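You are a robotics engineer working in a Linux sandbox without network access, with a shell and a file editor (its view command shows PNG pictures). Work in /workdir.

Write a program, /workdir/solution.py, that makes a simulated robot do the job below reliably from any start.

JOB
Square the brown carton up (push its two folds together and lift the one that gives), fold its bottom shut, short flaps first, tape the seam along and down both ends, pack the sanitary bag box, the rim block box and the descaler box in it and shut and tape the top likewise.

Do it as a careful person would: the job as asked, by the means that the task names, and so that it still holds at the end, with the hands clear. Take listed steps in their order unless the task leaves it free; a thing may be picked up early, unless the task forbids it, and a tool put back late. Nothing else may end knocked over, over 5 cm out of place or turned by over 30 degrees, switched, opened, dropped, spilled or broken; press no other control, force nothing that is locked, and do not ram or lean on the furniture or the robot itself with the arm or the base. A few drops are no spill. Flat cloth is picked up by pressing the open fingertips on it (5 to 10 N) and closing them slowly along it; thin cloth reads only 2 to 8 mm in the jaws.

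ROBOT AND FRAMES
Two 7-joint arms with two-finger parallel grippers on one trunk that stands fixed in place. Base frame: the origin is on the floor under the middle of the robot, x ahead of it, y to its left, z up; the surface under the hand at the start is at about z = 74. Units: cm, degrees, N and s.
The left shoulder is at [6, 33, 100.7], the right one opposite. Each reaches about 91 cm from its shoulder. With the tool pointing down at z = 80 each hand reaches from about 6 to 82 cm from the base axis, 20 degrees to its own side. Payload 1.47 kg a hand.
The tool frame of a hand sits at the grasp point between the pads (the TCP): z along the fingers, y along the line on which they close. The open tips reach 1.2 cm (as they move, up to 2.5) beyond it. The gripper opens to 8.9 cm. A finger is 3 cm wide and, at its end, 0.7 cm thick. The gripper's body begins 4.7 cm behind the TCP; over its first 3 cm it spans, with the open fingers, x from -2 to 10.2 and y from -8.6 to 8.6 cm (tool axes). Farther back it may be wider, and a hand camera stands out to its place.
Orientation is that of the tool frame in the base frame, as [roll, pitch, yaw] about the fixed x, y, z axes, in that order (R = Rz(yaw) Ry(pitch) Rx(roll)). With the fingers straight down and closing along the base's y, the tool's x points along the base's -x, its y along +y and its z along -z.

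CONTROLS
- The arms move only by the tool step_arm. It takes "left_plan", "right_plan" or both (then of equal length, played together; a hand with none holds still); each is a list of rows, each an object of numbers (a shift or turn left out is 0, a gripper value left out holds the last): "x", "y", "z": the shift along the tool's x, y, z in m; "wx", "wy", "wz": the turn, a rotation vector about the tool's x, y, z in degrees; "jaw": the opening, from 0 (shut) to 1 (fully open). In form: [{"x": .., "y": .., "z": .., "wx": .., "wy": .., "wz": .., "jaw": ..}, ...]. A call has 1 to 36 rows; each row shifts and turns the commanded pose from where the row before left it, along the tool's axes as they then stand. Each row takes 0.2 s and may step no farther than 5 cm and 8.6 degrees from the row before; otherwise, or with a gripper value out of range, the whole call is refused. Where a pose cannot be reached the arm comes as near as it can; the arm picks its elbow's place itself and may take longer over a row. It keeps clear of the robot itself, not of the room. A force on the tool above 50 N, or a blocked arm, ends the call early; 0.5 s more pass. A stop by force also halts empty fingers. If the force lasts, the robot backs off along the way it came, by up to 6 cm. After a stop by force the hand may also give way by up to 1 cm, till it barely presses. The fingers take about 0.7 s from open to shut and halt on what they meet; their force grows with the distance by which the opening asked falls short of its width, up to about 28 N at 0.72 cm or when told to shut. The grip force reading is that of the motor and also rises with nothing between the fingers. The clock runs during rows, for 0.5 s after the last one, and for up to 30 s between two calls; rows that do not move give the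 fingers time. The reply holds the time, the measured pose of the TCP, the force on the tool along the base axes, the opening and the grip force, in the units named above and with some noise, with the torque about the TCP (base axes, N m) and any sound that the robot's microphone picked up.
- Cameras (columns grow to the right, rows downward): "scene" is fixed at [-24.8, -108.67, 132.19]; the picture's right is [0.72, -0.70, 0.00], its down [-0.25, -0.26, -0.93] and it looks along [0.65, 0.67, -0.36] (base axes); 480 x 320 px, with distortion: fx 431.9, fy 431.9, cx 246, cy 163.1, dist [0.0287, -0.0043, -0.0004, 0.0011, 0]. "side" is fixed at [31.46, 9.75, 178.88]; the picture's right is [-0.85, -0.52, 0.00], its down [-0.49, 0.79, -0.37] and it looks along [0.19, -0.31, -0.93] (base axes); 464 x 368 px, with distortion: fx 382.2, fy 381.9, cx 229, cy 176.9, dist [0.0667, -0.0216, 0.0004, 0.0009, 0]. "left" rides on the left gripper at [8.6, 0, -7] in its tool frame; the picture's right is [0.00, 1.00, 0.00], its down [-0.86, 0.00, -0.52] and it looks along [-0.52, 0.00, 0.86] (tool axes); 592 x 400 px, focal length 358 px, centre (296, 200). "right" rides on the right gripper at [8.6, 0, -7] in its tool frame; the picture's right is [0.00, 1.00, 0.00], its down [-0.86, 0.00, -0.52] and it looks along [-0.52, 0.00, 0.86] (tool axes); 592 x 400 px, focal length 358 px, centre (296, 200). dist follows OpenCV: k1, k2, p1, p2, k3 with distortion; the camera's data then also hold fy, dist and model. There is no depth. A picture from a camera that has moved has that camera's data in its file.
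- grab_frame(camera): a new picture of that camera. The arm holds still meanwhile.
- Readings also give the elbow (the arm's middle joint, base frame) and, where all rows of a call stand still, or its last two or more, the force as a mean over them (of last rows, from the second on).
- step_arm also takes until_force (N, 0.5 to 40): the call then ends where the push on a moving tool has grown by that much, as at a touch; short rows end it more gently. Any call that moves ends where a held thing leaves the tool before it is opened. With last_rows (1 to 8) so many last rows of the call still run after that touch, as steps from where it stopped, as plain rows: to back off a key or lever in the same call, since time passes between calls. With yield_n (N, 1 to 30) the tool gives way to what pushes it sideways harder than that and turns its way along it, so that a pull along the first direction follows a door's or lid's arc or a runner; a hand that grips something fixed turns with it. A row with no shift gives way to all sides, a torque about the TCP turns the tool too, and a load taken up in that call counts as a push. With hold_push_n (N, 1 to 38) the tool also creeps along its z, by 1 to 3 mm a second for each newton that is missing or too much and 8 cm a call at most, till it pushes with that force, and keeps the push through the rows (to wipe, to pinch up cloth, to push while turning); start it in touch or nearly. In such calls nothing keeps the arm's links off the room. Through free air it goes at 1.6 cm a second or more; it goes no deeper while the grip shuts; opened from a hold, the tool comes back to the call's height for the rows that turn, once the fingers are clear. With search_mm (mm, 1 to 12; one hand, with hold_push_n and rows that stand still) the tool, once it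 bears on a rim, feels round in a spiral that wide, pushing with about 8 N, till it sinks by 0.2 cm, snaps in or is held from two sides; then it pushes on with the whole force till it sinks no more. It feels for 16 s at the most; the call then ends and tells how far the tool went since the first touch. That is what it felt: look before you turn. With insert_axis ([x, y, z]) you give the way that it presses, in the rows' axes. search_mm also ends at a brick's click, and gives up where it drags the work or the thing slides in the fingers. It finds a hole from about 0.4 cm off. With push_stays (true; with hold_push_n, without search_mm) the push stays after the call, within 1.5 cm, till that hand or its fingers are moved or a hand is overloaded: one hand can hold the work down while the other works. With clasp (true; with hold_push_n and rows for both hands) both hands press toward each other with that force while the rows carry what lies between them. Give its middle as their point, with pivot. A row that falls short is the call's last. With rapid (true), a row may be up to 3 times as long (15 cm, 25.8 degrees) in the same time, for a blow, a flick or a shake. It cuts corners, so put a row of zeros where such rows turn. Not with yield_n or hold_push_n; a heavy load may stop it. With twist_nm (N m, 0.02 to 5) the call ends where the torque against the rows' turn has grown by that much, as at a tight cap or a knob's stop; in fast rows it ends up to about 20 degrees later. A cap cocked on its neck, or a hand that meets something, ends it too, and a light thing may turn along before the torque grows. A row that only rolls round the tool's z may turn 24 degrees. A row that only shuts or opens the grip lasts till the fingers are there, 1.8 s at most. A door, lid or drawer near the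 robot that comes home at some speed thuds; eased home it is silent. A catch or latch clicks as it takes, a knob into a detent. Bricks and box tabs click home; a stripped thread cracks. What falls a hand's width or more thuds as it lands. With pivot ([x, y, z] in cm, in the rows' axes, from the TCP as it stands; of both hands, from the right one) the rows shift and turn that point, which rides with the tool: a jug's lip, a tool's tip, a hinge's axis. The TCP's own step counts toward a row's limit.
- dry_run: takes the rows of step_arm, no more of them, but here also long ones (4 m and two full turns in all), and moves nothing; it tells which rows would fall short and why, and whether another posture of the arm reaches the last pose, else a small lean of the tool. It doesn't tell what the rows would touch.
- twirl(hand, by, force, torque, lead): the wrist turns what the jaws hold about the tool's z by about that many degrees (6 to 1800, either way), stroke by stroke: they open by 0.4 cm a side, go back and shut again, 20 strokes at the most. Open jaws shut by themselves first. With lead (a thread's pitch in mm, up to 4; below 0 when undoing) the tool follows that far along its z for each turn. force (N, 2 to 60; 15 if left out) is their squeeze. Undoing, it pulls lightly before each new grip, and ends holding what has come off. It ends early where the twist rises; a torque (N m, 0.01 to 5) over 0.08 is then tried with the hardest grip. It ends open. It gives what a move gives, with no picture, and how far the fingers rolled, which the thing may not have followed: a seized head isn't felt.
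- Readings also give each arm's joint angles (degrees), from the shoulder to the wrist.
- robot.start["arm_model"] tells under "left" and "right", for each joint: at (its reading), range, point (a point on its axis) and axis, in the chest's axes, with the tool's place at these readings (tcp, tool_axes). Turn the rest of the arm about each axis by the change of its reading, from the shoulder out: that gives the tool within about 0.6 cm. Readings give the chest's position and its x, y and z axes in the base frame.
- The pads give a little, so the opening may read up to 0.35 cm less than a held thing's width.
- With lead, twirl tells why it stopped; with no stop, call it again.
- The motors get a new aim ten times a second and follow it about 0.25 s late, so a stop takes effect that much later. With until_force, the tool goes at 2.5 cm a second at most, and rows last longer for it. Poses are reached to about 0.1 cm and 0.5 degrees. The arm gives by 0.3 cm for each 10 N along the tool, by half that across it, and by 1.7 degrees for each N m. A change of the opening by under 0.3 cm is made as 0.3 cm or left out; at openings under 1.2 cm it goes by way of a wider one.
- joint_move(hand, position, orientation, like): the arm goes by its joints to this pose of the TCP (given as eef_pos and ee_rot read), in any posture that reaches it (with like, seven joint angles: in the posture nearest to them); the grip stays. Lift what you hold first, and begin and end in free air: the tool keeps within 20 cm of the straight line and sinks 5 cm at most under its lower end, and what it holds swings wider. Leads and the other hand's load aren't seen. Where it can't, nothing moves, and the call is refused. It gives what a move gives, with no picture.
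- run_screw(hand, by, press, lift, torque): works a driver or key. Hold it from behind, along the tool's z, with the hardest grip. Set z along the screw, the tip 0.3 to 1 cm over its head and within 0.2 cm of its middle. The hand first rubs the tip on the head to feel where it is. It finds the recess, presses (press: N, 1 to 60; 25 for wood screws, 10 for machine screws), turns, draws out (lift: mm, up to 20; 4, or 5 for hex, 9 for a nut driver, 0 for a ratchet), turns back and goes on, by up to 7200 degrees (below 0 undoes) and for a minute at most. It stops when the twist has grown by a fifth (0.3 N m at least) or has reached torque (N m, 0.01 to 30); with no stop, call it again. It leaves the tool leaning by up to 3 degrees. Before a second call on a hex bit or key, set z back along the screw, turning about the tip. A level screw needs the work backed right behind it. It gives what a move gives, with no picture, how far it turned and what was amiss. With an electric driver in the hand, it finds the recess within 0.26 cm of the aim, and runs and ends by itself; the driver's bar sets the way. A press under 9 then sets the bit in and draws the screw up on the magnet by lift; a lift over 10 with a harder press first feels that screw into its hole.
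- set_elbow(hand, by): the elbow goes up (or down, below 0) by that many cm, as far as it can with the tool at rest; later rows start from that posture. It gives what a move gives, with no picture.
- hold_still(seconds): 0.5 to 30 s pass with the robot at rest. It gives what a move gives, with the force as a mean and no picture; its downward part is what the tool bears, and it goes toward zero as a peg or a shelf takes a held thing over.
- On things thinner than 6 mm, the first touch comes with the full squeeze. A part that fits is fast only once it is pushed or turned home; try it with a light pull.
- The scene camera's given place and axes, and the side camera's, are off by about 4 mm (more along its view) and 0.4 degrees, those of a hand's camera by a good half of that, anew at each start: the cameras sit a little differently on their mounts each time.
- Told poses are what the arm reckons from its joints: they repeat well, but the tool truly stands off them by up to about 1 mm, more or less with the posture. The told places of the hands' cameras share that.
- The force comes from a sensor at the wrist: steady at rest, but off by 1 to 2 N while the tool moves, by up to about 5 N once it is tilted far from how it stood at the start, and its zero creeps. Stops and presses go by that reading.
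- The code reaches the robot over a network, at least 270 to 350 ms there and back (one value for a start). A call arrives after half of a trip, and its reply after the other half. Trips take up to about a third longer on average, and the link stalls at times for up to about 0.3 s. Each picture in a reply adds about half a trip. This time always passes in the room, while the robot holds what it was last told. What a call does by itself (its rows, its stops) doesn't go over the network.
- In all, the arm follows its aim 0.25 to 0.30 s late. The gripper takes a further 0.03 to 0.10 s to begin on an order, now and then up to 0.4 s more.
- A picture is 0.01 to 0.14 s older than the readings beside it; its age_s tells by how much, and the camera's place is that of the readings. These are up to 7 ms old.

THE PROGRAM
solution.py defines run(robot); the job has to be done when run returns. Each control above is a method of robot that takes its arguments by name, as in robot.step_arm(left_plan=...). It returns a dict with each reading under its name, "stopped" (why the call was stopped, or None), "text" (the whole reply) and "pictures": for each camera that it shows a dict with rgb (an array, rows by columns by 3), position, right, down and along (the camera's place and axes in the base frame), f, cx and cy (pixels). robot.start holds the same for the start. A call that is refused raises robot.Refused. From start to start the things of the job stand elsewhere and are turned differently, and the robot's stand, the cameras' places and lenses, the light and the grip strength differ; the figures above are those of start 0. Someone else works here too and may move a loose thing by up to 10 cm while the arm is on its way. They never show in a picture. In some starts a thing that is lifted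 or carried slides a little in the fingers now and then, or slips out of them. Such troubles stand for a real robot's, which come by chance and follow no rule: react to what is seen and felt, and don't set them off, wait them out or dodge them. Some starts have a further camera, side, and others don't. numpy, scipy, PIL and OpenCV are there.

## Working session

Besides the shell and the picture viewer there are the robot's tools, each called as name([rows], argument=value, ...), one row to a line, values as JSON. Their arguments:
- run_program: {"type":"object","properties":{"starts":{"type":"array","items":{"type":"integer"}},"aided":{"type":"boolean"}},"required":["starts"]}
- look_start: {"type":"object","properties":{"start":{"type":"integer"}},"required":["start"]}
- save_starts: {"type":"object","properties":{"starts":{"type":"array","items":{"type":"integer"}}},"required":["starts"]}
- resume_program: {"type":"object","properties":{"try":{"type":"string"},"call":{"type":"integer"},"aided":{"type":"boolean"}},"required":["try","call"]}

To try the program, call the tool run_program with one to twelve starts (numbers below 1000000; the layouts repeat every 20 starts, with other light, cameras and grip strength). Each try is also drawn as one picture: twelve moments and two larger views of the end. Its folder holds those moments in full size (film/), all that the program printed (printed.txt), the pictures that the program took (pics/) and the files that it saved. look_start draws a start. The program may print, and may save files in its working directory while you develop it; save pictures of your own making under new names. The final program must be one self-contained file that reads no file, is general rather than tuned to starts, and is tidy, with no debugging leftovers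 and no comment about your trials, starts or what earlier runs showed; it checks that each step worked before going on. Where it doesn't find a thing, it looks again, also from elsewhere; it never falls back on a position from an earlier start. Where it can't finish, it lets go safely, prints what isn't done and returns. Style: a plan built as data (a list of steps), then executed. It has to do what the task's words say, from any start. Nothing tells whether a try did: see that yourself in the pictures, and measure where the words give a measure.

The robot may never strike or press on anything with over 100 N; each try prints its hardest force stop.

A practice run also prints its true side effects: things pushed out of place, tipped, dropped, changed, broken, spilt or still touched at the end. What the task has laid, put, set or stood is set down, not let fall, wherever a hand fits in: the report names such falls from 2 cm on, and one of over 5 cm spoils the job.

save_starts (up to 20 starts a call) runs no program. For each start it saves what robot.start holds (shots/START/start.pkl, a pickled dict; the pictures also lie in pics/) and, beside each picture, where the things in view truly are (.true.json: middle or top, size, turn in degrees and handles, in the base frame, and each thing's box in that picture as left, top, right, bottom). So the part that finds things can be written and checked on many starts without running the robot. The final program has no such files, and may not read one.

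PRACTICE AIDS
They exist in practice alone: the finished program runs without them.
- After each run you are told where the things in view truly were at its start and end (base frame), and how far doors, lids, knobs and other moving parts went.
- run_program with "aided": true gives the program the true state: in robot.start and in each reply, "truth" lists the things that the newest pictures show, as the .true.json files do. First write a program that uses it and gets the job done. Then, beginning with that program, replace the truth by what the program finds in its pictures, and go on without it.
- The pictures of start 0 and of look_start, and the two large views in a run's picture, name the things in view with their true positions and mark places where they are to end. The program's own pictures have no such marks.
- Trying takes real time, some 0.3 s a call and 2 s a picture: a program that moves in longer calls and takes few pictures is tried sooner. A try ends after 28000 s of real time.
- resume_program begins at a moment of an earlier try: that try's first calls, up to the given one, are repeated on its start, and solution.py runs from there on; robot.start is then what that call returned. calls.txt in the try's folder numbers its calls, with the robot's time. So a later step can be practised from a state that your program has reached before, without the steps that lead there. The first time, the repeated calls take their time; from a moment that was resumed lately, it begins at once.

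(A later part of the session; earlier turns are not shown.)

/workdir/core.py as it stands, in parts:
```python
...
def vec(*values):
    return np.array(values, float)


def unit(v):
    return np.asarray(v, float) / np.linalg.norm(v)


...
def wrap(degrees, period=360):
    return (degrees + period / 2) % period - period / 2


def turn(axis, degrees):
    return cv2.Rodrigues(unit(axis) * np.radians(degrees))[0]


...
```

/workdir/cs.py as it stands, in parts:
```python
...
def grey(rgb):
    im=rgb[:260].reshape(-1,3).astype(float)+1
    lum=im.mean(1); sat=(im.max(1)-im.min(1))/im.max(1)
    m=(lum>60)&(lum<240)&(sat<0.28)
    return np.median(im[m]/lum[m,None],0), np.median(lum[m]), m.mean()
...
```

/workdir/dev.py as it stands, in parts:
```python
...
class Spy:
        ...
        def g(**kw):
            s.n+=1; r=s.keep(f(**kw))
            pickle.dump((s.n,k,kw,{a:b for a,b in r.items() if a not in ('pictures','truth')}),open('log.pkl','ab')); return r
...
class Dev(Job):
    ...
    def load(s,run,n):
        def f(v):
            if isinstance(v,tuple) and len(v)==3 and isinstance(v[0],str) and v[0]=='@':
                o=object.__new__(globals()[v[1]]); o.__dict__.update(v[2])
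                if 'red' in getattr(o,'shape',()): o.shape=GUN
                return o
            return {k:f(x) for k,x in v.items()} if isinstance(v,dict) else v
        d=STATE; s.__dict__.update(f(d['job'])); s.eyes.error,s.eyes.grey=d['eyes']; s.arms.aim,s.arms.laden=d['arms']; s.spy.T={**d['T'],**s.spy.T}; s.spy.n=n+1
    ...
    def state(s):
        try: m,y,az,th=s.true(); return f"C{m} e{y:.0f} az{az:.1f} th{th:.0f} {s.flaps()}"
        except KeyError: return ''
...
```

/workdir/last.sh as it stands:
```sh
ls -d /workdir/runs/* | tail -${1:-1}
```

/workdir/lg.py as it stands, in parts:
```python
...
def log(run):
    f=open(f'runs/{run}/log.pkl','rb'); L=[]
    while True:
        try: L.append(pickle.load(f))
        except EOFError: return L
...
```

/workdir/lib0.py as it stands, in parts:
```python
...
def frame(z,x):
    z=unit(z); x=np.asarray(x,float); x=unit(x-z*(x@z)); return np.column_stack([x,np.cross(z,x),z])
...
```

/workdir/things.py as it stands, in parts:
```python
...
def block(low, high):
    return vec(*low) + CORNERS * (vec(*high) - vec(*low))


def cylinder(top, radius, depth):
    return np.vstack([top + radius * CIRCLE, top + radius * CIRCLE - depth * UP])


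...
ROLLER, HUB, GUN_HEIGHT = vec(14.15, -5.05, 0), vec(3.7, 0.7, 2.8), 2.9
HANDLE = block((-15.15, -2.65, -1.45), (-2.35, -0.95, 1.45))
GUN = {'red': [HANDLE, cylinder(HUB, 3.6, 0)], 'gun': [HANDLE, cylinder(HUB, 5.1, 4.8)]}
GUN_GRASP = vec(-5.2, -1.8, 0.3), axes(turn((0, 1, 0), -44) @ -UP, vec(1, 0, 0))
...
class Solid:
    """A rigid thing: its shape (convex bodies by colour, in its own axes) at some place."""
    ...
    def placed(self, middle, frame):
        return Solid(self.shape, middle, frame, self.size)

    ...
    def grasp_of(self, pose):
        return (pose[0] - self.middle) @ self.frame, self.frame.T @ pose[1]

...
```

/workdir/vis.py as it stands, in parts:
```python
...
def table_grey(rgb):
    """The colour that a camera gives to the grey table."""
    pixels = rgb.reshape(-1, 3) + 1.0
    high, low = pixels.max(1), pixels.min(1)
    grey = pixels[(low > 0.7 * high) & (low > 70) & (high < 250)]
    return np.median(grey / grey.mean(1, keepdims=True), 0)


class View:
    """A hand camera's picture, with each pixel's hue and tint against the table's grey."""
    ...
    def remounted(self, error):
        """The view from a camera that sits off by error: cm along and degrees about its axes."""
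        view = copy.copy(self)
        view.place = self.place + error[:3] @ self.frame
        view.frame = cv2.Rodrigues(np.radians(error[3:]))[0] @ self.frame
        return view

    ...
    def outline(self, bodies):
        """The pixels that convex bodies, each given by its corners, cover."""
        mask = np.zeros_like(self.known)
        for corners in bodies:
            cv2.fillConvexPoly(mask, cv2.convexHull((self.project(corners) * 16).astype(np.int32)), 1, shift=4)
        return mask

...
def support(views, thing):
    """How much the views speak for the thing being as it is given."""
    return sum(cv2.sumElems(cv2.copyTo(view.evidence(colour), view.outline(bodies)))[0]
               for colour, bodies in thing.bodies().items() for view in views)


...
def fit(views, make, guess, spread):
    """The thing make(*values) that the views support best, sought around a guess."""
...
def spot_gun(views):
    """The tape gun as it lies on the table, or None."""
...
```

```bash
cd /workdir && ls runs | tail -8 && cat runs/051*/printed.txt | cut -c1-200 | sed -n 1,90p
```

```text
048_start1
049_start1
049_start16
050_start16
051_start2
052_start2
053_start2
054_start2
## find the things call 1 t=1
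cal left 8 [ 0.1 -0.1 -0.2 -0.4  0.1  0. ] 0.8
cal right 3 [ 0.2 -0.1 -0.   0.  -0.2  0. ] 0.4
  saw1 flat a0.96 err[0.  0.2] 0.0  | C[ 40.5 -15.   74.7] e270 az-0.0 th2 b:0,0,0,0 t:0,0,0,0
  sanitary [51.5 19.  75.4] 90 a0.96 err[-0. -0.  0.] 0.1
  rim bloc [29.8 15.7 76. ] 176 a0.94 err[0.  0.2 0. ] -0.3
  descaler [42.7 22.7 76.3] 156 a0.80 err[-0.  0.  0.] -0.9
  red tape [ 45.5 -47.9  76.9] 0 a0.87 err[-0.  0.  0.] 0.3
## make room at the folds call 16 t=30
drag [ 40.5 -14.8 270. ] [ 43.5 -14.8 268. ] [6.2] [2.1]
  pressed 40 L[-2  2 10] R[-4  0 16] w5.0,5.1 C[ 40.5 -15.   74.7] e270 az-0.0 th2 b:0,0,0,0 t:0,0,0,0 
  saw2 flat a0.96 err[0.1 0. ] 0.2  | C[ 43.4 -15.   74.7] e268 az-0.0 th2 b:0,0,0,0 t:0,0,0,0
## push the folds together and lift the one that gives call 27 t=53
  touch 64 L[-1  7  2] R[ 0 -8  0] w4.9,4.9 C[ 43.4 -14.9  74.7] e268 az-0.0 th2 b:0,0,0,0 t:0,0,0,0 
  crack 67 L[ 0 25  0] R[ -1 -25   0] w4.9,4.9 C[ 43.5 -14.7  75.5] e268 az-0.0 th6 b:0,0,0,0 t:0,0,0,0 
  open 74 L[ 0  1 -1] R[ 0 -2 -1] w4.9,4.9 C[ 43.4 -15.1  89.7] e269 az-0.0 th105 b:0,0,0,0 t:0,0,0,0 
  saw3 lying a0.97 err[-0.  -0.1] 0.3 th47 [2 1 4 3] | C[ 43.5 -13.6  80.3] e269 az-0.0 th44 b:0,0,0,0 t:0,0,0,0
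## stand the carton up call 41 t=95
  pinched 106 L[ 0 -1  1] R[0 0 0] w0.4,8.9 C[ 43.4 -13.6  79.6] e268 az-0.1 th36 b:0,0,-8,0 t:2,0,0,0 
  turned 114 L[ 1 -1 -2] R[0 0 0] w0.4,8.9 C[ 43.9 -17.   82.1] e269 az-1.0 th56 b:0,0,-3,0 t:1,0,0,0 
  saw4 standing a0.96 err[0.  0.1] 0.7 th55 [-1  2 -2  1] | C[ 39.8 -21.7  87.6] e269 az-1.0 th56 b:0,0,-1,0 t:1,0,0,0
## square the carton call 54 t=125
  pinch 133 L[0 0 0] R[ 0 -1  0] w0.4,0.4 C[ 39.8 -21.4  87.6] e268 az-1.0 th56 b:0,0,-1,0 t:1,0,0,0 
  over 143 L[-2 -4 -1] R[ 2  4 -1] w0.4,0.4 C[ 39.8 -21.8  88.6] e268 az-1.0 th135 b:0,0,-1,0 t:1,0,0,0 
  saw5 standing a0.97 err[0.1 0.2] 0.8 th90 [0 1 0 1] | C[ 44.  -20.2  87.6] e238 az-1.0 th91 b:0,0,-1,0 t:1,0,0,0
## fold the short bottom flaps in call 68 t=158
  creased 170 L[ 0 -2  4] R[-1  0  5] w0.0,0.0 C[ 44.2 -20.1  87.6] e238 az-1.0 th90 b:0,120,-1,114 t:0,0,0,0 
  saw6 standing a0.96 err[0.1 0.1] 0.8 th88 [ 0 59  0 57] | C[ 44.1 -19.9  87.6] e238 az-1.0 th89 b:0,71,-1,68 t:1,0,0,0
## fold the long bottom flaps shut call 77 t=189
   q [  10   19    2  104   70   98 -125] [ -18  -29   14  144   83   60 -106]
  kept 205 L[0 0 0] R[1 0 4] w0.4,0.0 C[ 44.1 -19.9  87.6] e238 az-1.0 th89 b:0,96,-1,102 t:1,0,0,0 
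  45 208 L[0 0 3] R[0 0 3] w0.4,0.0 C[ 44.1 -20.   87.6] e238 az-1.0 th89 b:44,97,-1,103 t:1,0,0,0 
  far 90 223 L[ 1 -1  2] R[-3 -3 14] w0.4,0.0 C[ 44.  -20.   87.6] e238 az-1.0 th90 b:60,90,90,90 t:1,0,1,0 
   q [ 61  -1  10 122 -92  36 111] [ -2   8  17 109   9  73  43]
  held 240 L[-2  2 11] R[ 1 -2 12] w0.0,0.0 C[ 44.1 -19.6  87.6] e237 az-1.0 th88 b:85,90,90,90 t:0,0,3,0 
  saw7 standing a0.98 err[-0.1  0.6] 0.7 th87 [96 89 96 89] | C[ 44.2 -19.6  87.6] e236 az-1.0 th88 b:85,90,90,90 t:0,0,3,0
## take the tape gun for the bottom call 98 t=247
  red tape [ 45.6 -47.8  76.9] 1 a0.81 err[0.1 0.1 0. ] 0.9
  inhand a0.99 [-4.9 -1.9  0.2] 46.0 nominal [-5.2 -1.8  0.3] 44.0 err[-0.4  0.2  0.2] [-0.4  0.1  0.2]
## tape the bottom seam call 111 t=272
   (-15.5, -6.4, 6) at [-15.4   0.2  -6.6] F [ 0.4  0.6 -4.1] L 12.9 box[0.1 0.6] -0 
   q [  58   22    9  110 -115   36  131] [ 14  36   0  60  36 110  50]
   (-11.8, -6.2, 6) at [-13.1   0.1  -6.2] F [-7.5 -0.3  0.3] L 12.9 box[0.2 0.6] -1 
   (-11.9, -0.4, 8) at [-12.9   0.1  -0.5] F [-6.2 -0.5 -0.6] L 12.9 box[0.3 0.7] 0 rip, rip
   (-1, 0.85, 8) at [-1.4 -0.1  1.7] F [-1.8  0.1 16.2] L 12.2 box[1.  0.6] -1 rip
   (11.5, 0.65, 45) at [11.1 -0.1  1.1] F [-1.6 -0.3  7.7] L 12.4 box[1.  0.1] -1 
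   (12.1, -6.2, 60) at [12.9 -0.4 -6.6] F [ 7.7 -1.   1.5] L 13.3 box[0.4 0.2] 3 
   (13.0, -6.2, 37) at [13.9 -0.4 -6.3] F [11.2 -1.2  5.9] L 13.5 box[0.1 0.2] 4 
   (16, 4, 42) at [15.9  0.1  4. ] F [-0.3  0.1  0.3] L 12.8 box[0.4 0.3] 4 
## put the tape gun back after the bottom call 122 t=314
  inhand a0.94 [-4.6 -1.9  0.6] 27.5 nominal [-5.2 -1.8  0.3] 44.0 err[-0.2  0.1  0.3] [-0.1  0.1  0.2]
  gun down 323 L[ 0 -1  0] R[0 0 0] w0.0,2.2 C[ 43.1 -18.8  87.6] e241 az-1.0 th92 b:89,89,89,89 t:1,0,0,0 
## check the bottom seam call 128 t=328
  saw8 standing a0.96 err[0.1 0.1] 1.7 th89 [88 85 94 89] | C[ 43.1 -18.8  87.6] e241 az-1.0 th92 b:89,89,89,89 t:1,0,0,0
tape 0.07 [np.float64(0.125), np.float64(0.0)]
## turn the carton over call 133 t=336
  clasped 346 L[6 9 0] R[ -6 -11   0] w7.2,7.2 C[ 43.5 -18.4  87.6] e240 az-1.0 th92 b:89,89,89,89 t:1,0,0,0 
  spin 353 L[2 9 0] R[-2 -9  0] w7.2,7.2 C[ 44.2 -20.4  88.5] e260 az-0.0 th91 b:89,89,89,89 t:1,0,0,0 
   q [ 21  32  -1 121 106  83 -64] [-65  27  24 135  61  90 -67]
  spin 358 L[3 8 0] R[ -2 -10   0] w7.2,7.2 C[ 44.5 -20.4  81. ] e261 az1.0 th90 b:88,89,88,89 t:1,0,0,0 
   q [  33   28   -7  118   89   60 -141] [ -67   18   34  139   50   68 -150]
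  saw9 upright a0.96 err[0.1 0.2] -1.1 th87 [2 0 1 1] | C[ 44.2 -20.5  79.4] e242 az1.0 th90 b:88,89,88,89 t:1,0,0,0
## spread the long flaps call 148 t=375
   q [  67   16   -9   92   -3   61 -150] [-30   2  40 106   6  82  37]
  spread 388 L[ 5 -4  2] R[-6  2  2] w0.0,0.0 C[ 44.1 -20.4  79.4] e241 az1.0 th90 b:88,89,88,89 t:-48,0,-50,0 
  saw10 upright a0.95 err[0.1 0.2] -1.3 th89 [-24   0 -27   1] | C[ 44.2 -20.4  79.4] e242 az1.0 th90 b:88,89,88,89 t:-24,0,-26,0
## pack the sanitary bag box call 157 t=402
  sanitary [51.4 19.  75.4] 90 a0.98 err[-0.1 -0.   0. ] -0.1
  grip 10.1 5.45
  inhand a0.98 [0.4 0.1 1.9] 14.4 nominal [0.6 0.  1.7] 14.0 err[ 0.1  0.  -0.3] 
  down 434 L[-1  0  3] R[0 0 0] w5.5,8.8 C[ 44.  -20.4  79.5] e242 az1.0 th90 b:88,89,88,89 t:-24,0,-26,0 
  pushed 446 L[ 0 -1  0] R[0 0 0] w0.0,8.8 C[ 44.  -20.4  79.5] e242 az1.0 th90 b:88,89,88,89 t:-24,0,-26,0 
  sanitary [ 48.2 -13.2  76.1] 150 a0.99 err[-0.   0.  -0.2] -0.4
  in box [-8.   0.1] -1
## pack the rim block box call 181 t=449
  rim bloc [29.7 15.6 76. ] 176 a0.96 err[-0.1  0.1  0. ] 0.1
  grip 16.3 5.21
  inhand a0.99 [ 0.5 -0.   1.5] 14.6 nominal [0.6 0.  1.4] 14.0 err[ 0.1  0.  -0.2] 
   STOP stopped in row 3 (left hand): the force on the tool changed by as much as was asked; the commanded pose now lies on the row's line, as far along as th
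  down 482 L[ 0 -1  0] R[ 0  0 -1] w5.2,8.8 C[ 44.  -20.4  79.4] e242 az1.0 th90 b:88,89,88,89 t:-24,0,-26,0 
  pushed 493 L[ 0 -1  0] R[0 0 0] w0.0,8.8 C[ 44.2 -20.5  79.4] e242 az1.0 th90 b:88,89,88,89 t:-24,0,-26,0 
  rim bloc [ 40.2 -27.2  76.7] 153 a0.97 err[-0.2  0.  -0.2] -0.1
  in box [8.1 0.1] 3
## pack the descaler box call 205 t=497
  descaler [42.6 22.7 76.3] 157 a0.96 err[-0.1  0.   0. ] -0.3
  grip 12.8 4.55
  inhand a0.98 [ 0.5 -0.   2. ] 14.6 nominal [0.6 0.  1.7] 14.0 err[ 0.2  0.1 -0.2] 
  down 528 L[ 0  0 -2] R[0 0 0] w4.5,8.8 C[ 44.  -20.4  79.4] e242 az1.0 th90 b:88,89,88,89 t:-24,0,-26,0 
  descaler [ 44.  -19.9  77. ] 150 a0.99 err[-0.2  0.1  0.3] -0.2
  in box [-0.   0.4] -1
```

```bash
cd /workdir && for r in 052 053 054; do echo == $r; cat runs/$r*/printed.txt | cut -c1-200 | tail -22; done; ls runs/051* | head -80 | tr '\n' ' '; cat pv.sh; cat mont.py
```

```text
== 052
  pinched 106 L[ 0 -1  0] R[0 0 0] w0.4,8.8 C[ 43.  -14.   79.7] e269 az-0.1 th37 b:0,0,-8,0 t:2,0,0,0 
  turned 114 L[ 1 -1 -1] R[0 0 0] w0.4,8.8 C[ 43.8 -17.2  82.1] e269 az-1.0 th57 b:0,0,-3,0 t:1,0,0,0 
  saw4 standing a0.96 err[-0.   0.1] 0.8 th55 [-1  2 -2  1] | C[ 40.2 -21.8  87.6] e268 az-1.0 th57 b:0,0,0,0 t:1,0,0,0
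## square the carton call 54 t=125
  pinch 134 L[0 1 0] R[ 0 -1  0] w0.4,0.4 C[ 40.1 -21.8  87.6] e268 az-1.0 th56 b:0,0,0,0 t:1,0,0,0 
  over 144 L[-2 -2 -1] R[ 2  2 -1] w0.4,0.4 C[ 40.1 -21.8  88.6] e268 az-1.0 th135 b:0,0,0,0 t:1,0,0,0 
  saw5 standing a0.97 err[0.  0.2] 1.3 th89 [0 2 1 2] | C[ 44.  -20.5  87.6] e238 az-1.0 th91 b:0,0,0,0 t:1,0,0,0
## fold the short bottom flaps in call 68 t=159
  creased 171 L[ 0 -1  4] R[0 1 5] w0.0,0.0 C[ 44.2 -20.2  87.6] e238 az-1.0 th90 b:0,121,0,114 t:0,0,0,0 
  saw6 standing a0.96 err[0.1 0.1] 0.7 th88 [ 0 58  1 59] | C[ 44.1 -20.1  87.6] e238 az-1.0 th90 b:0,72,0,68 t:1,0,0,0
## fold the long bottom flaps shut call 77 t=190
   q [  10   19    3  103   70   99 -126] [ -18  -29   14  144   82   61 -107]
  kept 206 L[ 1 -1 -1] R[0 0 3] w0.4,0.0 C[ 44.1 -20.1  87.6] e238 az-1.0 th89 b:0,97,0,103 t:1,0,0,0 
  45 210 L[1 0 2] R[0 0 3] w0.4,0.0 C[ 44.2 -20.2  87.6] e238 az-1.0 th89 b:44,97,0,103 t:1,0,0,0 
  far 90 225 L[0 0 1] R[-2 -4 13] w0.4,0.0 C[ 44.  -20.1  87.6] e237 az-1.0 th89 b:59,90,90,90 t:1,0,1,0 
   q [ 65   0   6 122 -91  36 110] [ -2   8  17 109   9  74  43]
  held 242 L[-2  2 11] R[ 1 -2 12] w0.0,0.0 C[ 44.  -19.6  87.6] e236 az-1.0 th88 b:84,90,90,90 t:0,0,2,0 
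  saw7 standing a0.98 err[-0.2  0.5] 0.1 th87 [91 89 94 90] | C[ 44.2 -19.6  87.6] e236 az-1.0 th88 b:84,90,90,90 t:0,0,3,0
## take the tape gun for the bottom call 98 t=248
  red tape [ 45.6 -47.8  76.9] 1 a0.81 err[0.1 0.1 0. ] 1.0
  inhand a0.99 [-4.7 -1.9  0.2] 45.6 nominal [-5.2 -1.8  0.3] 44.0 err[-0.4  0.2  0.2] [-0.4  0.2  0.2]
DONE 274.0
== 053
   (-15.5, -6.4, 6) at [-15.6   0.1  -6.3] F [ 0.1  0.4 -3.6] Ty 0.12 L 11.9 box[0.2 0.8] -0 gun0 
   (-11.8, -6.2, 6) at [-13.    0.1  -6. ] F [-6.5 -0.1 -1.3] Ty 0.11 L 12.4 box[0.2 0.8] -0 gun0 
   (-11.8, -3, 8) at [-13.   -0.   -2.7] F [-6.9 -0.4 -0.9] Ty 0.06 L 12.4 box[0.2 0.8] -0 gun0 rip
   (-11.9, -0.4, 8) at [-12.9  -0.   -0.1] F [-6.  -0.3  0.1] Ty 0.09 L 12.3 box[0.2 0.8] -0 gun-1 rip
   (-12.9, 0.85, 8) at [-12.9   0.    1. ] F [ 0.2 -0.2 -0.5] Ty 0.08 L 12.7 box[0.2 0.8] -0 gun0 
   (-12.5, 1.65, 8) at [-12.5   0.    1.8] F [ 0.   0.  -0.5] Ty 0.08 L 12.4 box[0.2 0.8] -0 gun0 
   (-11.5, 1.65, 8) at [-11.6   0.1   1.8] F [-0.2  0.   2.3] Ty -0.03 L 12.2 box[0.2 0.8] -0 gun-0 
   (-11, 0.9, 8) at [-11.3   0.1   1.4] F [-1.2  0.7  8.8] Ty -0.03 L 12.0 box[0.2 0.8] -0 gun0 rip
   (-10, 0.9, 8) at [-10.2  -0.    1.4] F [-1.1 -0.5  8.1] Ty 0.08 L 12.1 box[0.2 0.8] -0 gun-0 
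   (-8.5, 0.9, 8) at [-8.8 -0.   1.4] F [-1.1 -0.1  8.8] Ty 0.09 L 12.1 box[0.2 0.8] -0 gun-0 rip
   (-6, 0.85, 8) at [-6.4 -0.   1.4] F [-1.4  0.3 10.9] Ty 0.1 L 12.1 box[0.2 0.8] -0 gun-0 rip
   (-3.5, 0.85, 8) at [-3.8 -0.   1.4] F [-1.5  0.1 11.5] Ty 0.12 L 12.1 box[0.2 0.8] -0 gun-0 rip
   (-1, 0.85, 8) at [-1.3 -0.1  1.4] F [-1.4 -0.1 11.7] Ty 0.09 L 12.1 box[0.2 0.8] -0 gun-0 rip
   wait at [-1.3 -0.   1.4] F [-1.2 -0.2 11.6] Ty 0.08 L 11.9 box[0.2 0.8] -0 gun-0 rip
7]
chest axes: [[1.0, 0.0, 0.0003], [0.0, 1.0, -0.0001], [-0.0003, 0.0001, 1.0]]
== 054
   (-15.5, -6.4, 6) at [-15.7  -0.   -6.2] F [ 0.3  0.3 -3.1] Ty 0.13 L 12.2 box[0.1 0.8] -0 gun-0 
   (-11.8, -6.2, 6) at [-13.2   0.   -5.9] F [-7.   0.3 -1.6] Ty 0.06 L 12.7 box[0.2 0.8] -0 gun0 
   (-11.8, -3, 8) at [-13.    0.   -2.7] F [-7.4 -0.2 -0.7] Ty 0.1 L 13.0 box[0.2 0.9] 0 gun0 rip
   (-11.9, -0.4, 8) at [-13.   -0.   -0.2] F [-6.4 -0.1 -1.5] Ty 0.11 L 12.8 box[0.2 0.9] 0 gun-0 rip
   (-10, 0.9, 8) at [-10.3   0.    1.7] F [-1.5  0.3 10.2] Ty 0.13 L 12.5 box[0.2 0.9] 0 gun0 rip
   (-8.5, 0.9, 8) at [-8.9 -0.   1.7] F [-1.9  0.2 11.8] Ty 0.04 L 12.6 box[0.2 0.9] 0 gun-0 rip
   (-6, 0.85, 8) at [-6.3 -0.1  1.7] F [-1.7  0.3 12.2] Ty 0.09 L 12.5 box[0.2 0.9] 0 gun-0 rip
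   (-3.5, 0.85, 8) at [-3.9 -0.   1.7] F [-1.9  0.4 14.1] Ty 0.04 L 12.4 box[0.2 0.9] -0 gun-0 rip
   (-1, 0.85, 8) at [-1.4 -0.   1.7] F [-2.2  0.  14.6] Ty 0.03 L 12.6 box[0.2 0.9] -0 gun-0 rip
   wait at [-1.4 -0.   1.7] F [-2.1  0.3 15. ] Ty 0.05 L 12.3 box[0.2 0.9] -0 gun-0 rip
7]
chest axes: [[1.0, 0.0, 0.0003], [0.0, 1.0, -0.0001], [-0.0003, 0.0001, 1.0]]
calls.txt d01_flat.pkl d02_flat.pkl d03_lying.pkl d04_standing.pkl d05_standing.pkl d06_standing.pkl d07_standing.pkl d08_standing.pkl d09_upright.pkl d10_upright.pkl d11_upright.pkl d12_upright.pkl d13_upright.pkl film film.png log.pkl o01_flat.jpg o02_flat.jpg o03_lying.jpg o04_standing.jpg o05_standing.jpg o06_standing.jpg o07_standing.jpg o08_standing.jpg o09_upright.jpg o10_upright.jpg o11_upright.jpg o12_upright.jpg o13_upright.jpg pics printed.txt solution.py state.pkl # pv.sh cols scale N : montage of the last N pictures of the last run
rm -f /workdir/v/a.png; D=$(sh /workdir/last.sh); python3 /workdir/mont.py /workdir/v/a.png $1 $2 $(ls $D/pics/*.png | grep -v '/000_' | tail -n ${3:-6})
import sys, cv2, numpy as np
def mont(files,out,cols=2,scale=1.0,label=True):
    ims=[cv2.imread(f) if isinstance(f,str) else f for f in files]
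    ims=[cv2.resize(i,None,fx=scale,fy=scale,interpolation=cv2.INTER_CUBIC if scale>1 else cv2.INTER_AREA) for i in ims]
    h=max(i.shape[0] for i in ims); w=max(i.shape[1] for i in ims)
    rows=(len(ims)+cols-1)//cols
    M=np.zeros((rows*h,cols*w,3),np.uint8)
    for k,i in enumerate(ims):
        r,c=divmod(k,cols); M[r*h:r*h+i.shape[0],c*w:c*w+i.shape[1]]=i
        if label and isinstance(files[k],str): cv2.putText(M,files[k][-26:],(c*w+3,r*h+12),cv2.FONT_HERSHEY_SIMPLEX,0.4,(0,255,255),1)
    cv2.imwrite(out,M)
if __name__=='__main__':
    mont(sys.argv[4:],sys.argv[1],int(sys.argv[2]),float(sys.argv[3]))
```

```bash
cd /workdir && ls runs/053*/pics runs/054*/pics | tail -20; sh pv.sh 2 1 3; cat runs/051*/printed.txt | cut -c1-200 | sed -n 91,140p
```

```text
runs/053_start2/pics:
140_right.json
140_right.png
159_left.json
159_left.png
160_side.json
160_side.png
161_right.json
161_right.png

runs/054_start2/pics:
141_right.json
141_right.png
155_left.json
155_left.png
156_side.json
156_side.png
157_right.json
157_right.png
## fold the short top flaps in call 224 t=533
  creased 544 L[-1 -2  4] R[0 1 4] w0.0,0.0 C[ 44.1 -20.4  79.3] e241 az1.0 th90 b:89,89,89,89 t:-24,118,-26,117 
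  saw11 upright a0.87 err[0.1 0.1] -0.7 th88 [-26  65 -25  69] | C[ 44.1 -20.4  79.3] e241 az1.0 th90 b:89,89,89,89 t:-24,70,-26,70
## fold the long top flaps shut call 233 t=562
   q [   9   18    3  121   73   90 -166] [ -16  -20   14  149   90   58 -122]
  kept 593 L[ 1 -1  0] R[0 1 3] w0.4,0.0 C[ 44.1 -20.4  79.3] e241 az1.0 th90 b:89,89,89,89 t:-24,98,-26,104 
  45 598 L[0 1 3] R[0 0 3] w0.4,0.0 C[ 44.1 -20.4  79.3] e241 az1.0 th90 b:89,89,89,89 t:-24,98,44,103 
  far 90 613 L[ 2 -1  1] R[-4 -4 15] w0.4,0.0 C[ 44.  -20.4  79.2] e241 az1.0 th90 b:90,89,90,89 t:90,90,59,90 
   q [  58    8   15  123 -104   41  126] [  4  13  11 116   9  61  40]
  held 630 L[-2  2 11] R[-2 -3 14] w0.0,0.0 C[ 44.1 -20.3  79.2] e241 az1.0 th90 b:90,89,90,89 t:90,90,86,90 
  saw12 upright a0.99 err[0.1 0.4] -0.6 th89 [94 90 95 90] | C[ 44.1 -20.3  79.2] e241 az1.0 th90 b:90,89,90,89 t:90,90,86,90
## take the tape gun for the top call 254 t=637
  red tape [ 45.6 -47.8  76.9] 1 a0.81 err[0.1 0.1 0. ] 0.4
  inhand a1.00 [-4.7 -2.   0.2] 47.6 nominal [-5.2 -1.8  0.3] 44.0 err[-0.4  0.2  0.1] [-0.4  0.2  0.1]
## tape the top seam call 267 t=663
   (-15.5, -6.4, 6) at [-15.5  -0.2  -6.6] F [-0.2 -0.7 -0.5] L 12.5 box[ 0.4 -0.1] 1 
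   q [  56   34   14  106 -120   45  138] [14 34  2 74 32 99 41]
   (-11.8, -6.2, 6) at [-13.   -0.2  -6.2] F [-6.8  0.2  0.6] L 12.4 box[ 0.4 -0.1] 1 rip
   (-11.9, -0.4, 8) at [-12.9  -0.3  -0.4] F [-6.1 -0.2 -0.2] L 12.2 box[ 0.4 -0. ] 1 rip, snap, rip
   (-1, 0.85, 8) at [-1.4 -0.5  1.4] F [-1.7  1.  14.1] L 12.2 box[1.1 0.1] 1 rip, snap
   (11.5, 0.65, 45) at [11.  -0.3  1.1] F [-0.7  0.3  8.8] L 14.4 box[1.1 0.1] 1 
   (12.1, -6.2, 60) at [12.9 -0.5 -6.7] F [7.6 0.  1.1] L 13.2 box[ 0.7 -0.1] 3 
   (13.0, -6.2, 37) at [14.  -0.6 -6.3] F [12.9  0.1  6.5] L 13.0 box[0.4 0.1] 5 
   (16, 4, 42) at [16. -0.  4.] F [0.1 0.5 0.4] L 13.1 box[0.4 0.1] 5 
## put the tape gun back after the top call 278 t=704
  inhand a0.96 [-4.4 -2.   0.1] 27.4 nominal [-5.2 -1.8  0.3] 44.0 err[-0.2  0.2  0.8] [-0.2  0.1  0.8]
  gun down 714 L[ 0 -1  0] R[-4  2 16] w0.0,2.2 C[ 44.  -20.2  79.2] e245 az1.0 th88 b:90,89,90,89 t:90,90,90,89 
## check the top seam call 284 t=718
  saw13 upright a0.96 err[0.1 0.2] -0.7 th90 [95 93 94 94] | C[ 44.  -20.2  79.2] e245 az1.0 th88 b:90,89,90,89 t:90,90,90,89
tape 0.07 [np.float64(0.0), np.float64(0.0)]
DONE 725.7
```

View /workdir/v/a.png

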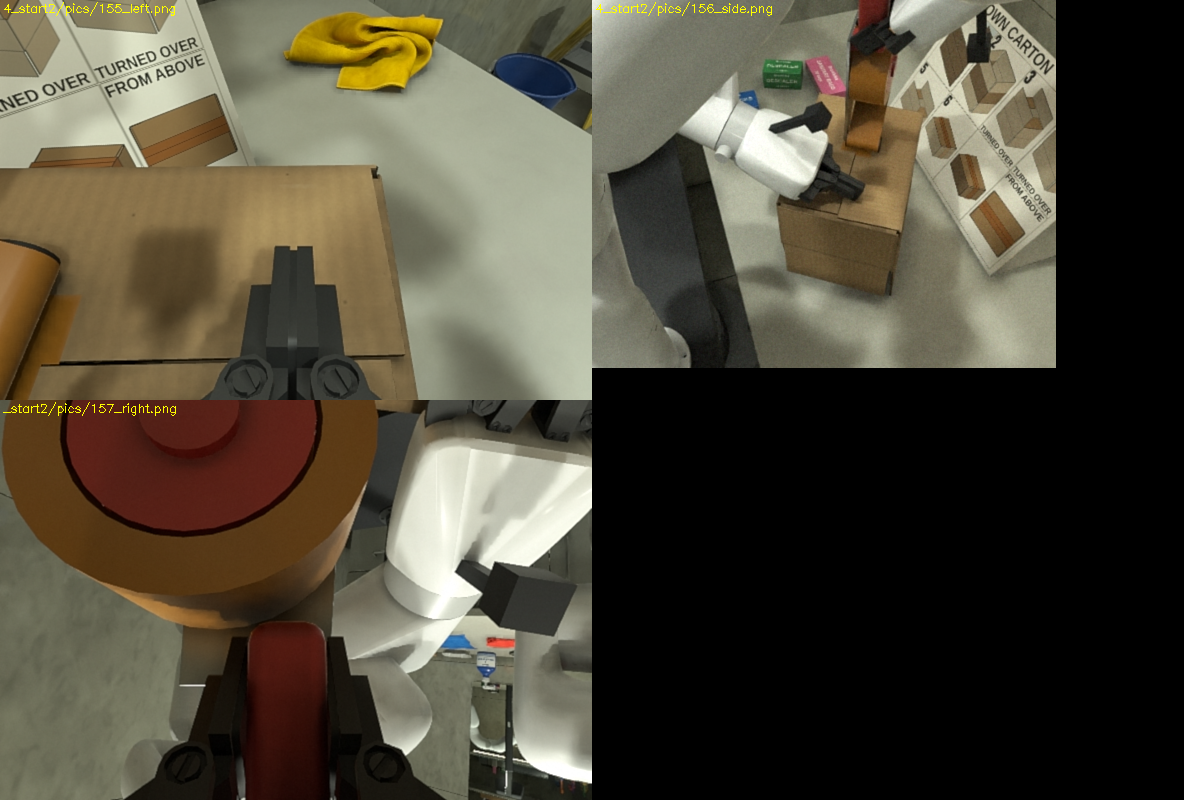

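```bash
cd /workdir && cat lg.py | head -20; python3 - <<'E'
import pickle,glob,numpy as np
f=open(glob.glob('runs/051*/log.pkl')[0],'rb')
L=[]
while True:
    try: L.append(pickle.load(f))
    except EOFError: break
for n,k,kw,r in L:
    if 91<=n<=113: print(n,k,list(kw)[:2],r.get('left_eef_pos'),r.get('left_contact_force'),r.get('right_contact_force'),r.get('stopped'))
E
ls runs/051*/pics | tr '\n' ' ' | cut -c1-1500
```

```text
import pickle,sys,numpy as np
def log(run):
    f=open(f'runs/{run}/log.pkl','rb'); L=[]
    while True:
        try: L.append(pickle.load(f))
        except EOFError: return L
if __name__=='__main__':
    a,b=(int(sys.argv[2]),int(sys.argv[3])) if len(sys.argv)>2 else (0,9999)
    I=lambda v:' '.join(f'{x:4.0f}' for x in v)
    for n,k,kw,r in log(sys.argv[1]):
        if a<=n<=b and k!='grab_frame': print(n,k[:6],max([len(v) for v in kw.values() if isinstance(v,list)]+[0]),'|',I(r['left_joint angles']),'e',I(r['left_elbow']),'|',I(r['right_joint angles']),'e',I(r['right_elbow']),(r['stopped'] or '')[:40])
91 joint_move ['hand', 'position'] [33.33, -20.3, 114.41] [0.1, -0.6, 0.5] [-0.6, -1.3, 12.8] None
92 step_arm ['left_plan'] [33.17, -20.33, 106.44] [0.0, -0.8, 0.8] [-0.6, -0.8, 13.0] None
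93 step_arm ['left_plan'] [38.53, -23.66, 96.13] [-2.1, -0.8, 4.2] [1.0, -1.3, 12.2] None
94 step_arm ['left_plan'] [39.53, -26.45, 95.03] [-1.7, 1.9, 11.3] [0.7, -1.6, 12.1] None
95 step_arm ['right_plan'] [39.58, -26.48, 95.03] [-1.0, 0.8, 11.0] [-0.1, 0.2, 0.0] None
96 joint_move ['hand', 'position'] [39.57, -26.47, 95.02] [-0.5, -0.5, 10.6] [0.1, 0.2, -0.3] None
97 step_arm ['right_plan'] [39.57, -26.47, 95.02] [-0.9, 0.7, 11.2] [-0.1, 0.3, -0.4] None
98 grab_frame ['camera'] None None None None
99 joint_move ['hand', 'position'] [39.57, -26.47, 95.02] [-0.6, 0.2, 11.0] [0.0, 0.4, -0.6] None
100 step_arm ['right_plan'] [39.57, -26.47, 95.02] [-0.9, 0.4, 11.1] [-0.1, 0.4, -0.7] None
101 grab_frame ['camera'] None None None None
102 joint_move ['hand', 'position'] [39.56, -26.47, 95.02] [-0.9, 0.8, 10.9] [0.1, 0.4, -0.5] None
103 step_arm ['right_plan'] [39.57, -26.47, 95.02] [-1.0, 0.8, 11.1] [0.0, 0.3, -0.7] None
104 grab_frame ['camera'] None None None None
105 step_arm ['right_plan'] [39.57, -26.47, 95.02] [-0.8, 0.4, 10.9] [0.2, 0.3, -0.7] None
106 step_arm ['right_plan'] [39.57, -26.47, 95.02] [-1.1, 1.2, 11.1] [0.3, 0.3, -0.6] None
107 step_arm ['right_plan'] [39.57, -26.47, 95.02] [-0.8, 0.3, 10.9] [0.7, 0.5, -0.5] None
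108 step_arm ['right_plan'] [39.59, -26.48, 95.02] [-0.5, -0.2, 10.7] [0.0, 0.1, -4.8] None
109 step_arm ['right_plan'] [39.59, -26.48, 95.02] [-0.6, 0.0, 10.7] [0.2, 0.6, -4.6] None
110 step_arm ['right_plan'] [39.58, -26.47, 95.02] [-0.6, -0.3, 10.8] [-0.4, -0.1, -3.6] None
111 grab_frame ['camera'] None None None None
112 step_arm ['left_plan'] [38.93, -25.67, 95.01] [-0.7, -4.4, 13.1] [-0.3, 0.0, -4.0] None
113 step_arm ['right_plan'] [38.92, -25.66, 95.0] [-0.4, -4.4, 12.9] [-0.7, 0.0, -4.1] None
000_left.json 000_left.png 000_right.json 000_right.png 000_scene.json 000_scene.png 000_side.json 000_side.png 006_left.json 006_left.png 007_right.json 007_right.png 012_left.json 012_left.png 013_right.json 013_right.png 018_left.json 018_left.png 019_right.json 019_right.png 032_left.json 032_left.png 033_right.json 033_right.png 052_left.json 052_left.png 053_right.json 053_right.png 069_left.json 069_left.png 070_right.json 070_right.png 087_left.json 087_left.png 088_right.json 088_right.png 098_left.json 098_left.png 099_right.json 099_right.png 124_right.json 124_right.png 128_right.json 128_right.png 131_right.json 131_right.png 139_right.json 139_right.png 153_right.json 153_right.png 164_left.json 164_left.png 165_right.json 165_right.png 181_left.json 181_left.png 182_right.json 182_right.png 191_left.json 191_left.png 192_right.json 192_right.png 195_left.json 195_left.png 198_left.json 198_left.png 200_left.json 200_left.png 206_left.json 206_left.png 218_left.json 218_left.png 221_left.json 221_left.png 224_left.json 224_left.png 226_left.json 226_left.png 232_left.json 232_left.png 244_left.json 244_left.png 247_left.json 247_left.png 250_left.json 250_left.png 252_left.json 252_left.png 258_left.json 258_left.png 264_left.json 264_left.png 273_left.json 273_left.png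 274_right.json 274_right.png 297_right.json 297_right.png 300_right.json 300_right.png 303_right.json 303_right.png 311_right.json 311_right.png 324_right.json 324_right.png 334_left.json 334_lef
```

```bash
cd /workdir && cat > ih.py <<'E'
import pickle,glob,json,sys,numpy as np,cv2
exec(open('core.py').read()+open('things.py').read()+open('vis.py').read())
from lg import log
np.set_printoptions(precision=2,suppress=True)
run='051_start2'; L=log(run); S=pickle.load(open(f'runs/{run}/state111.pkl','rb')); err,grey=S['eyes']
out=[]
for call,pic in ((111,'139'),(123,'153'),(267,'311')):
    r=[x for x in L if x[0]==call-1][0][3]
    p=json.load(open(f'runs/{run}/pics/{pic}_right.json')); p['rgb']=cv2.imread(f'runs/{run}/pics/{pic}_right.png')[...,::-1]
    if call==111: print({k:v for k,v in p.items() if k!='rgb'})
    for a,b in (('position','pos'),):
        pass
    view=View(p,grey['right']).remounted(err['right'])
    tool=Rotation.from_euler('xyz',r['right_ee_rot'],degrees=True).as_matrix(); place=vec(*r['right_eef_pos'])
    for R,D,rr in ((5.1,4.8,3.6),(5.45,4.8,3.6),(5.45,4.8,3.8)):
        shape={'red':[HANDLE,cylinder(HUB,rr,0)],'gun':[HANDLE,cylinder(HUB,R,D)]}
        thing=Solid(shape,vec(0,0,0),np.eye(3)); grasp=GUN_GRASP; frame=tool@grasp[1].T
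        def make(x,y,z,pitch):
            swung=turn(tool[:,1],pitch)@frame
            return thing.placed(place+tool@vec(x,y,z)-swung@grasp[0],swung)
        held=fit([view],make,(0,0,0,0),(0.7,0.15,0.7,4)); g=held.grasp_of((place,tool))
        print(call,R,rr,g[0],np.degrees(np.arctan2(abs(g[1][0,2]),-g[1][2,2])).round(1),round(held.agreement,3))
        if call==111 and rr==3.6:
            im=view.rgb[...,::-1].copy()
            for bodies in held.bodies().values(): cv2.drawContours(im,cv2.findContours(view.outline(bodies),cv2.RETR_LIST,cv2.CHAIN_APPROX_NONE)[0],-1,(0,255,0),1)
            out.append(im)
cv2.imwrite('v/a.png',np.hstack(out))
E
python3 ih.py
```

```text
Traceback (most recent call last):
  File "/workdir/ih.py", line 5, in <module>
    run='051_start2'; L=log(run); S=pickle.load(open(f'runs/{run}/state111.pkl','rb')); err,grey=S['eyes']
                                                ~~~~^^^^^^^^^^^^^^^^^^^^^^^^^^^^^^^^^
FileNotFoundError: [Errno 2] No such file or directory: 'runs/051_start2/state111.pkl'
```

View /workdir/v/a.png

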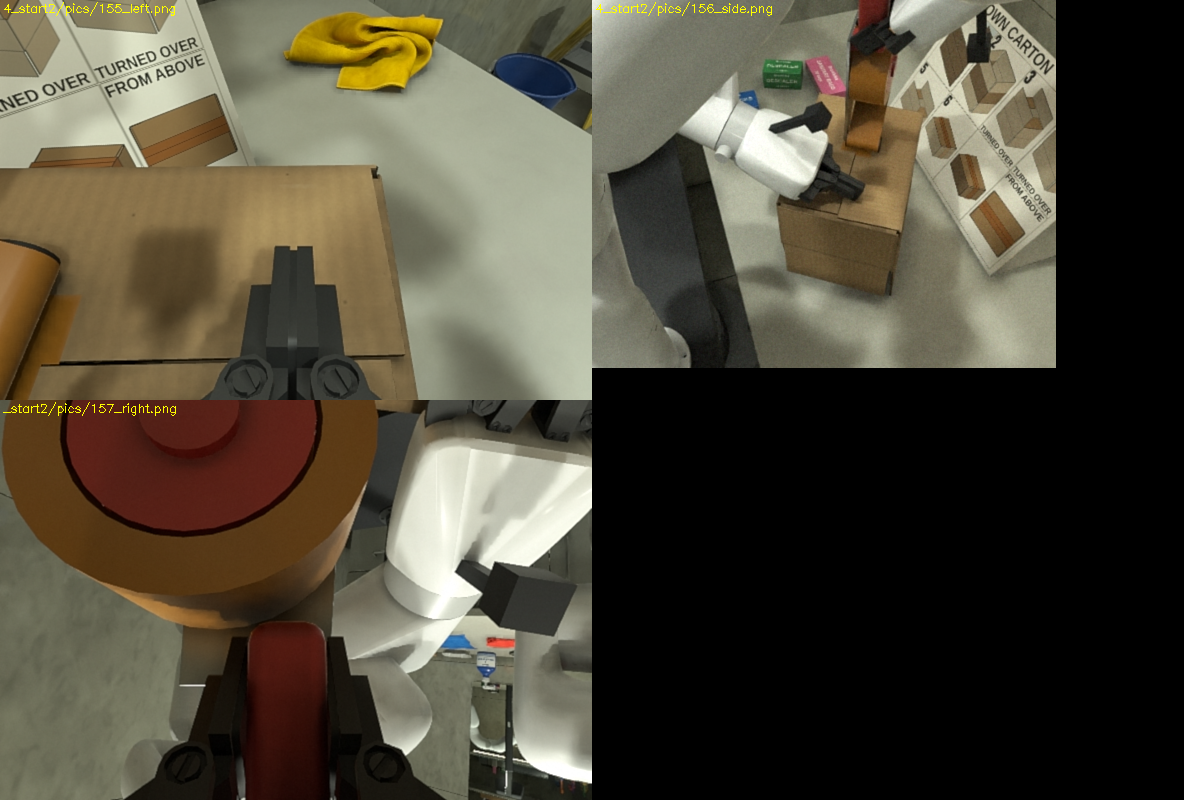

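```bash
cd /workdir && ls runs/052_start2/*.pkl | tr '\n' ' '; sed -i "s#runs/{run}/state111.pkl#runs/{run}/state.pkl#" ih.py && rm -f v/a.png && python3 ih.py
```

```text
runs/052_start2/d01_flat.pkl runs/052_start2/d02_flat.pkl runs/052_start2/d03_lying.pkl runs/052_start2/d04_standing.pkl runs/052_start2/d05_standing.pkl runs/052_start2/d06_standing.pkl runs/052_start2/d07_standing.pkl runs/052_start2/log.pkl runs/052_start2/state111.pkl runs/052_start2/state16.pkl runs/052_start2/state27.pkl runs/052_start2/state41.pkl runs/052_start2/state54.pkl runs/052_start2/state68.pkl runs/052_start2/state77.pkl runs/052_start2/state98.pkl Traceback (most recent call last):
  File "/workdir/ih.py", line 5, in <module>
    run='051_start2'; L=log(run); S=pickle.load(open(f'runs/{run}/state.pkl','rb')); err,grey=S['eyes']
                                                                                              ~^^^^^^^^
KeyError: 'eyes'
```

```bash
cd /workdir && python3 - <<'E'
import pickle
S=pickle.load(open('runs/051_start2/state.pkl','rb')); print(type(S), list(S) if isinstance(S,dict) else len(S))
E
sed -i "s#runs/{run}/state.pkl#runs/052_start2/state111.pkl#" ih.py && python3 ih.py
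```

```text
<class 'dict'> ['error', 'grey', 'spot']
{'position': [55.52, -29.42, 116.45], 'right': [-0.4883, -0.7654, -0.4193], 'down': [-0.4159, -0.2183, 0.8828], 'along': [-0.7673, 0.6054, -0.2116], 'f': 358.4, 'cx': 296.0, 'cy': 200.0, 'age_s': 0.019}
111 5.1 3.6 [-4.82 -1.9  -0.12] 48.0 0.941
111 5.45 3.6 [-5.3  -2.04  0.87] 44.6 0.948
111 5.45 3.8 [-5.28 -2.04  0.47] 47.3 0.951
123 5.1 3.6 [-4.54 -1.86  0.54] 29.2 0.979
123 5.45 3.6 [-4.85 -2.05  1.61] 24.8 0.983
123 5.45 3.8 [-4.84 -2.04  1.21] 28.2 0.987
267 5.1 3.6 [-4.7  -1.99 -0.15] 49.5 0.947
267 5.45 3.6 [-5.14 -2.1   0.68] 47.2 0.95
267 5.45 3.8 [-5.17 -2.13  0.52] 48.5 0.954
```

```bash
cd /workdir && cat > ih.py <<'E'
import pickle,glob,json,sys,numpy as np,cv2
exec(open('core.py').read()+open('things.py').read()+open('vis.py').read())
from lg import log
np.set_printoptions(precision=2,suppress=True)
run='052_start2'; L=log(run); S=pickle.load(open(f'runs/{run}/state111.pkl','rb')); err,grey=S['eyes']
t=S['T']['red tape gun']; print(t)
def view(pic):
    p=json.load(open(f'runs/{run}/pics/{pic}_right.json')); p['rgb']=cv2.imread(f'runs/{run}/pics/{pic}_right.png')[...,::-1]
    return View(p,grey['right']).remounted(err['right'])
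r=L[-2][3]; tool=Rotation.from_euler('xyz',r['right_ee_rot'],degrees=True).as_matrix(); place=vec(*r['right_eef_pos'])
c=vec(*t['centre']); hd=vec(*t['handles'][0])
pics=sorted(glob.glob(f'runs/{run}/pics/*_right.png')); print([p[-13:-10] for p in pics])
V=view(pics[-1][-13:-10])
v=tool[:,1]*np.sign((tool@GUN_GRASP[1].T)[:,1]@tool[:,1])
d=hd-c; print('handle v',d@v, np.linalg.norm(d)); u=-unit(d-v*(d@v)); F=np.column_stack([u,v,np.cross(u,v)])
g=Solid(GUN,c,F).grasp_of((place,tool)); print('true grasp',g[0],np.degrees(np.arctan2(abs(g[1][0,2]),-g[1][2,2])))
def make(hu,hv,hw,R,rr):
    return Solid({'red':[HANDLE,cylinder(vec(hu,hv,hw),rr,0)],'gun':[HANDLE,cylinder(vec(hu,hv,hw),R,4.8)]},c,F)
out=[]
for hw in (2.2,2.4,2.8):
    m={}
    def mk(hu,hv,R,rr): m['p']=(hu,hv,R,rr); return make(hu,hv,hw,R,rr)
    th=fit([V],mk,(3.65,.8,5.45,3.8),(.4,.4,.4,.4)); print(hw,vec(*m['p']),round(th.agreement,3),support([V],th))
    im=V.rgb[...,::-1].copy()
    for bodies in th.bodies().values(): cv2.drawContours(im,cv2.findContours(V.outline(bodies),cv2.RETR_LIST,cv2.CHAIN_APPROX_NONE)[0],-1,(0,255,0),1)
    out.append(im)
cv2.imwrite('v/a.png',np.hstack([out[1],view(pics[-2][-13:-10]).rgb[...,::-1]]))
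E
python3 ih.py
```

```text
{'name': 'red tape gun', 'centre': [47.4, -20.9, 113.8], 'size': [30.7, 12.5, 5.8], 'yaw': 58.0, 'tilt': 91, 'foot_top_z': [97.2, 130.4], 'handles': [[44.4, -25.6, 121.5]]}
['000', '007', '013', '019', '033', '053', '070', '088', '099', '124', '128', '131', '139']
handle v -1.728051032831627 9.506839643120108
true grasp [-5.09 -1.73  0.36] 45.35874296432516
2.2 [3.97 1.13 5.59 3.86] 0.958 97414.68427991506
2.4 [3.8  1.06 5.47 3.74] 0.958 97409.14310273912
2.8 [3.44 0.93 5.22 3.6 ] 0.958 97397.32888443035
```

View /workdir/v/a.png

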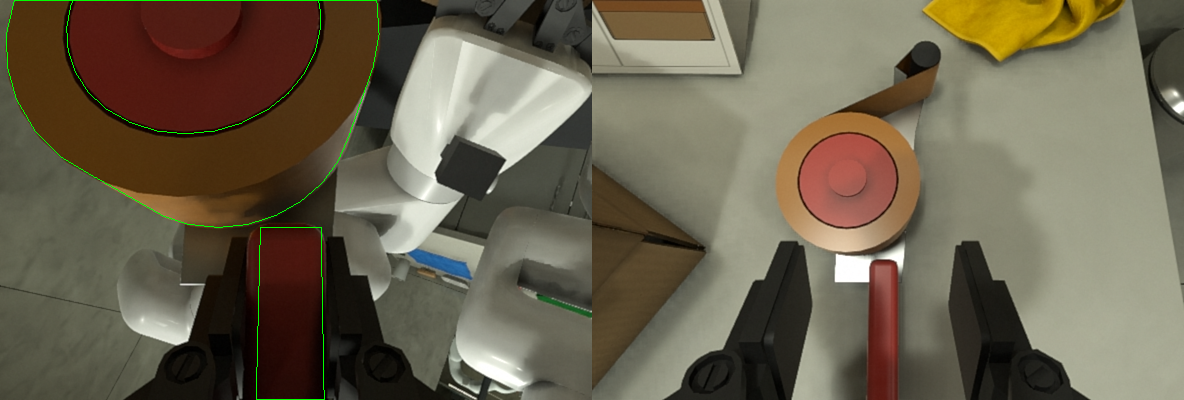

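```bash
cd /workdir && ls data | head -30 | tr '\n' ' '; ls *.py | tr '\n' ' '; cat > gt.py <<'E'
import pickle,glob,json,sys,numpy as np,cv2
exec(open('core.py').read()+open('things.py').read()+open('vis.py').read())
np.set_printoptions(precision=2,suppress=True,linewidth=150)
old=(HUB,HANDLE,dict(GUN))
H2=vec(3.65,.8,2.4); HA2=block((-15.2,-2.8,-1.45),(-2.3,-0.7,1.45))
new=(H2,HA2,{'red':[HA2,cylinder(H2,3.75,0)],'gun':[HA2,cylinder(H2,5.45,4.8)]})
for name,(HUB,HANDLE,G) in (('old',old),('new',new)):
    GUN.update(G); E=[]
    for f in sorted(glob.glob('data/survey_*.pkl')):
        pic,T=pickle.load(open(f,'rb'))[1]
        t=[x for x in T if x['name']=='red tape gun']
        if not t: continue
        t=t[0]; g=spot_gun([View(pic,table_grey(pic['rgb']))])
        if g is None: print(f,'none'); continue
        E.append([*(g.frame.T@(g.middle-t['centre']))[:2],wrap(g.yaw-t['yaw']),g.agreement])
    E=np.array(E); print(name,len(E),E.mean(0),E.std(0),E[:,3].min())
E
python3 gt.py
```

```text
survey_0.pkl survey_10.pkl survey_11.pkl survey_12.pkl survey_2.pkl survey_4.pkl survey_6.pkl survey_7.pkl survey_8.pkl survey_9.pkl bp.py core.py cs.py dev.py hv.py ih.py ikt.py k1.py k2.py ko.py kp.py ks.py lay.py lg.py lib0.py mont.py prim.py solution.py steps.py t.py things.py vis.py vt.py vt2.py /workdir/gt.py:16: RuntimeWarning: Mean of empty slice.
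  E=np.array(E); print(name,len(E),E.mean(0),E.std(0),E[:,3].min())
numpy/_core/_methods.py:144: RuntimeWarning: invalid value encountered in scalar divide
  ret = ret.dtype.type(ret / rcount)
numpy/_core/_methods.py:222: RuntimeWarning: Degrees of freedom <= 0 for slice
  ret = _var(a, axis=axis, dtype=dtype, out=out, ddof=ddof,
numpy/_core/_methods.py:180: RuntimeWarning: invalid value encountered in divide
  arrmean = um.true_divide(arrmean, div, out=arrmean,
numpy/_core/_methods.py:214: RuntimeWarning: invalid value encountered in scalar divide
  ret = ret.dtype.type(ret / rcount)
Traceback (most recent call last):
  File "/workdir/gt.py", line 16, in <module>
    E=np.array(E); print(name,len(E),E.mean(0),E.std(0),E[:,3].min())
                                                        ~^^^^^
IndexError: too many indices for array: array is 1-dimensional, but 2 were indexed
```

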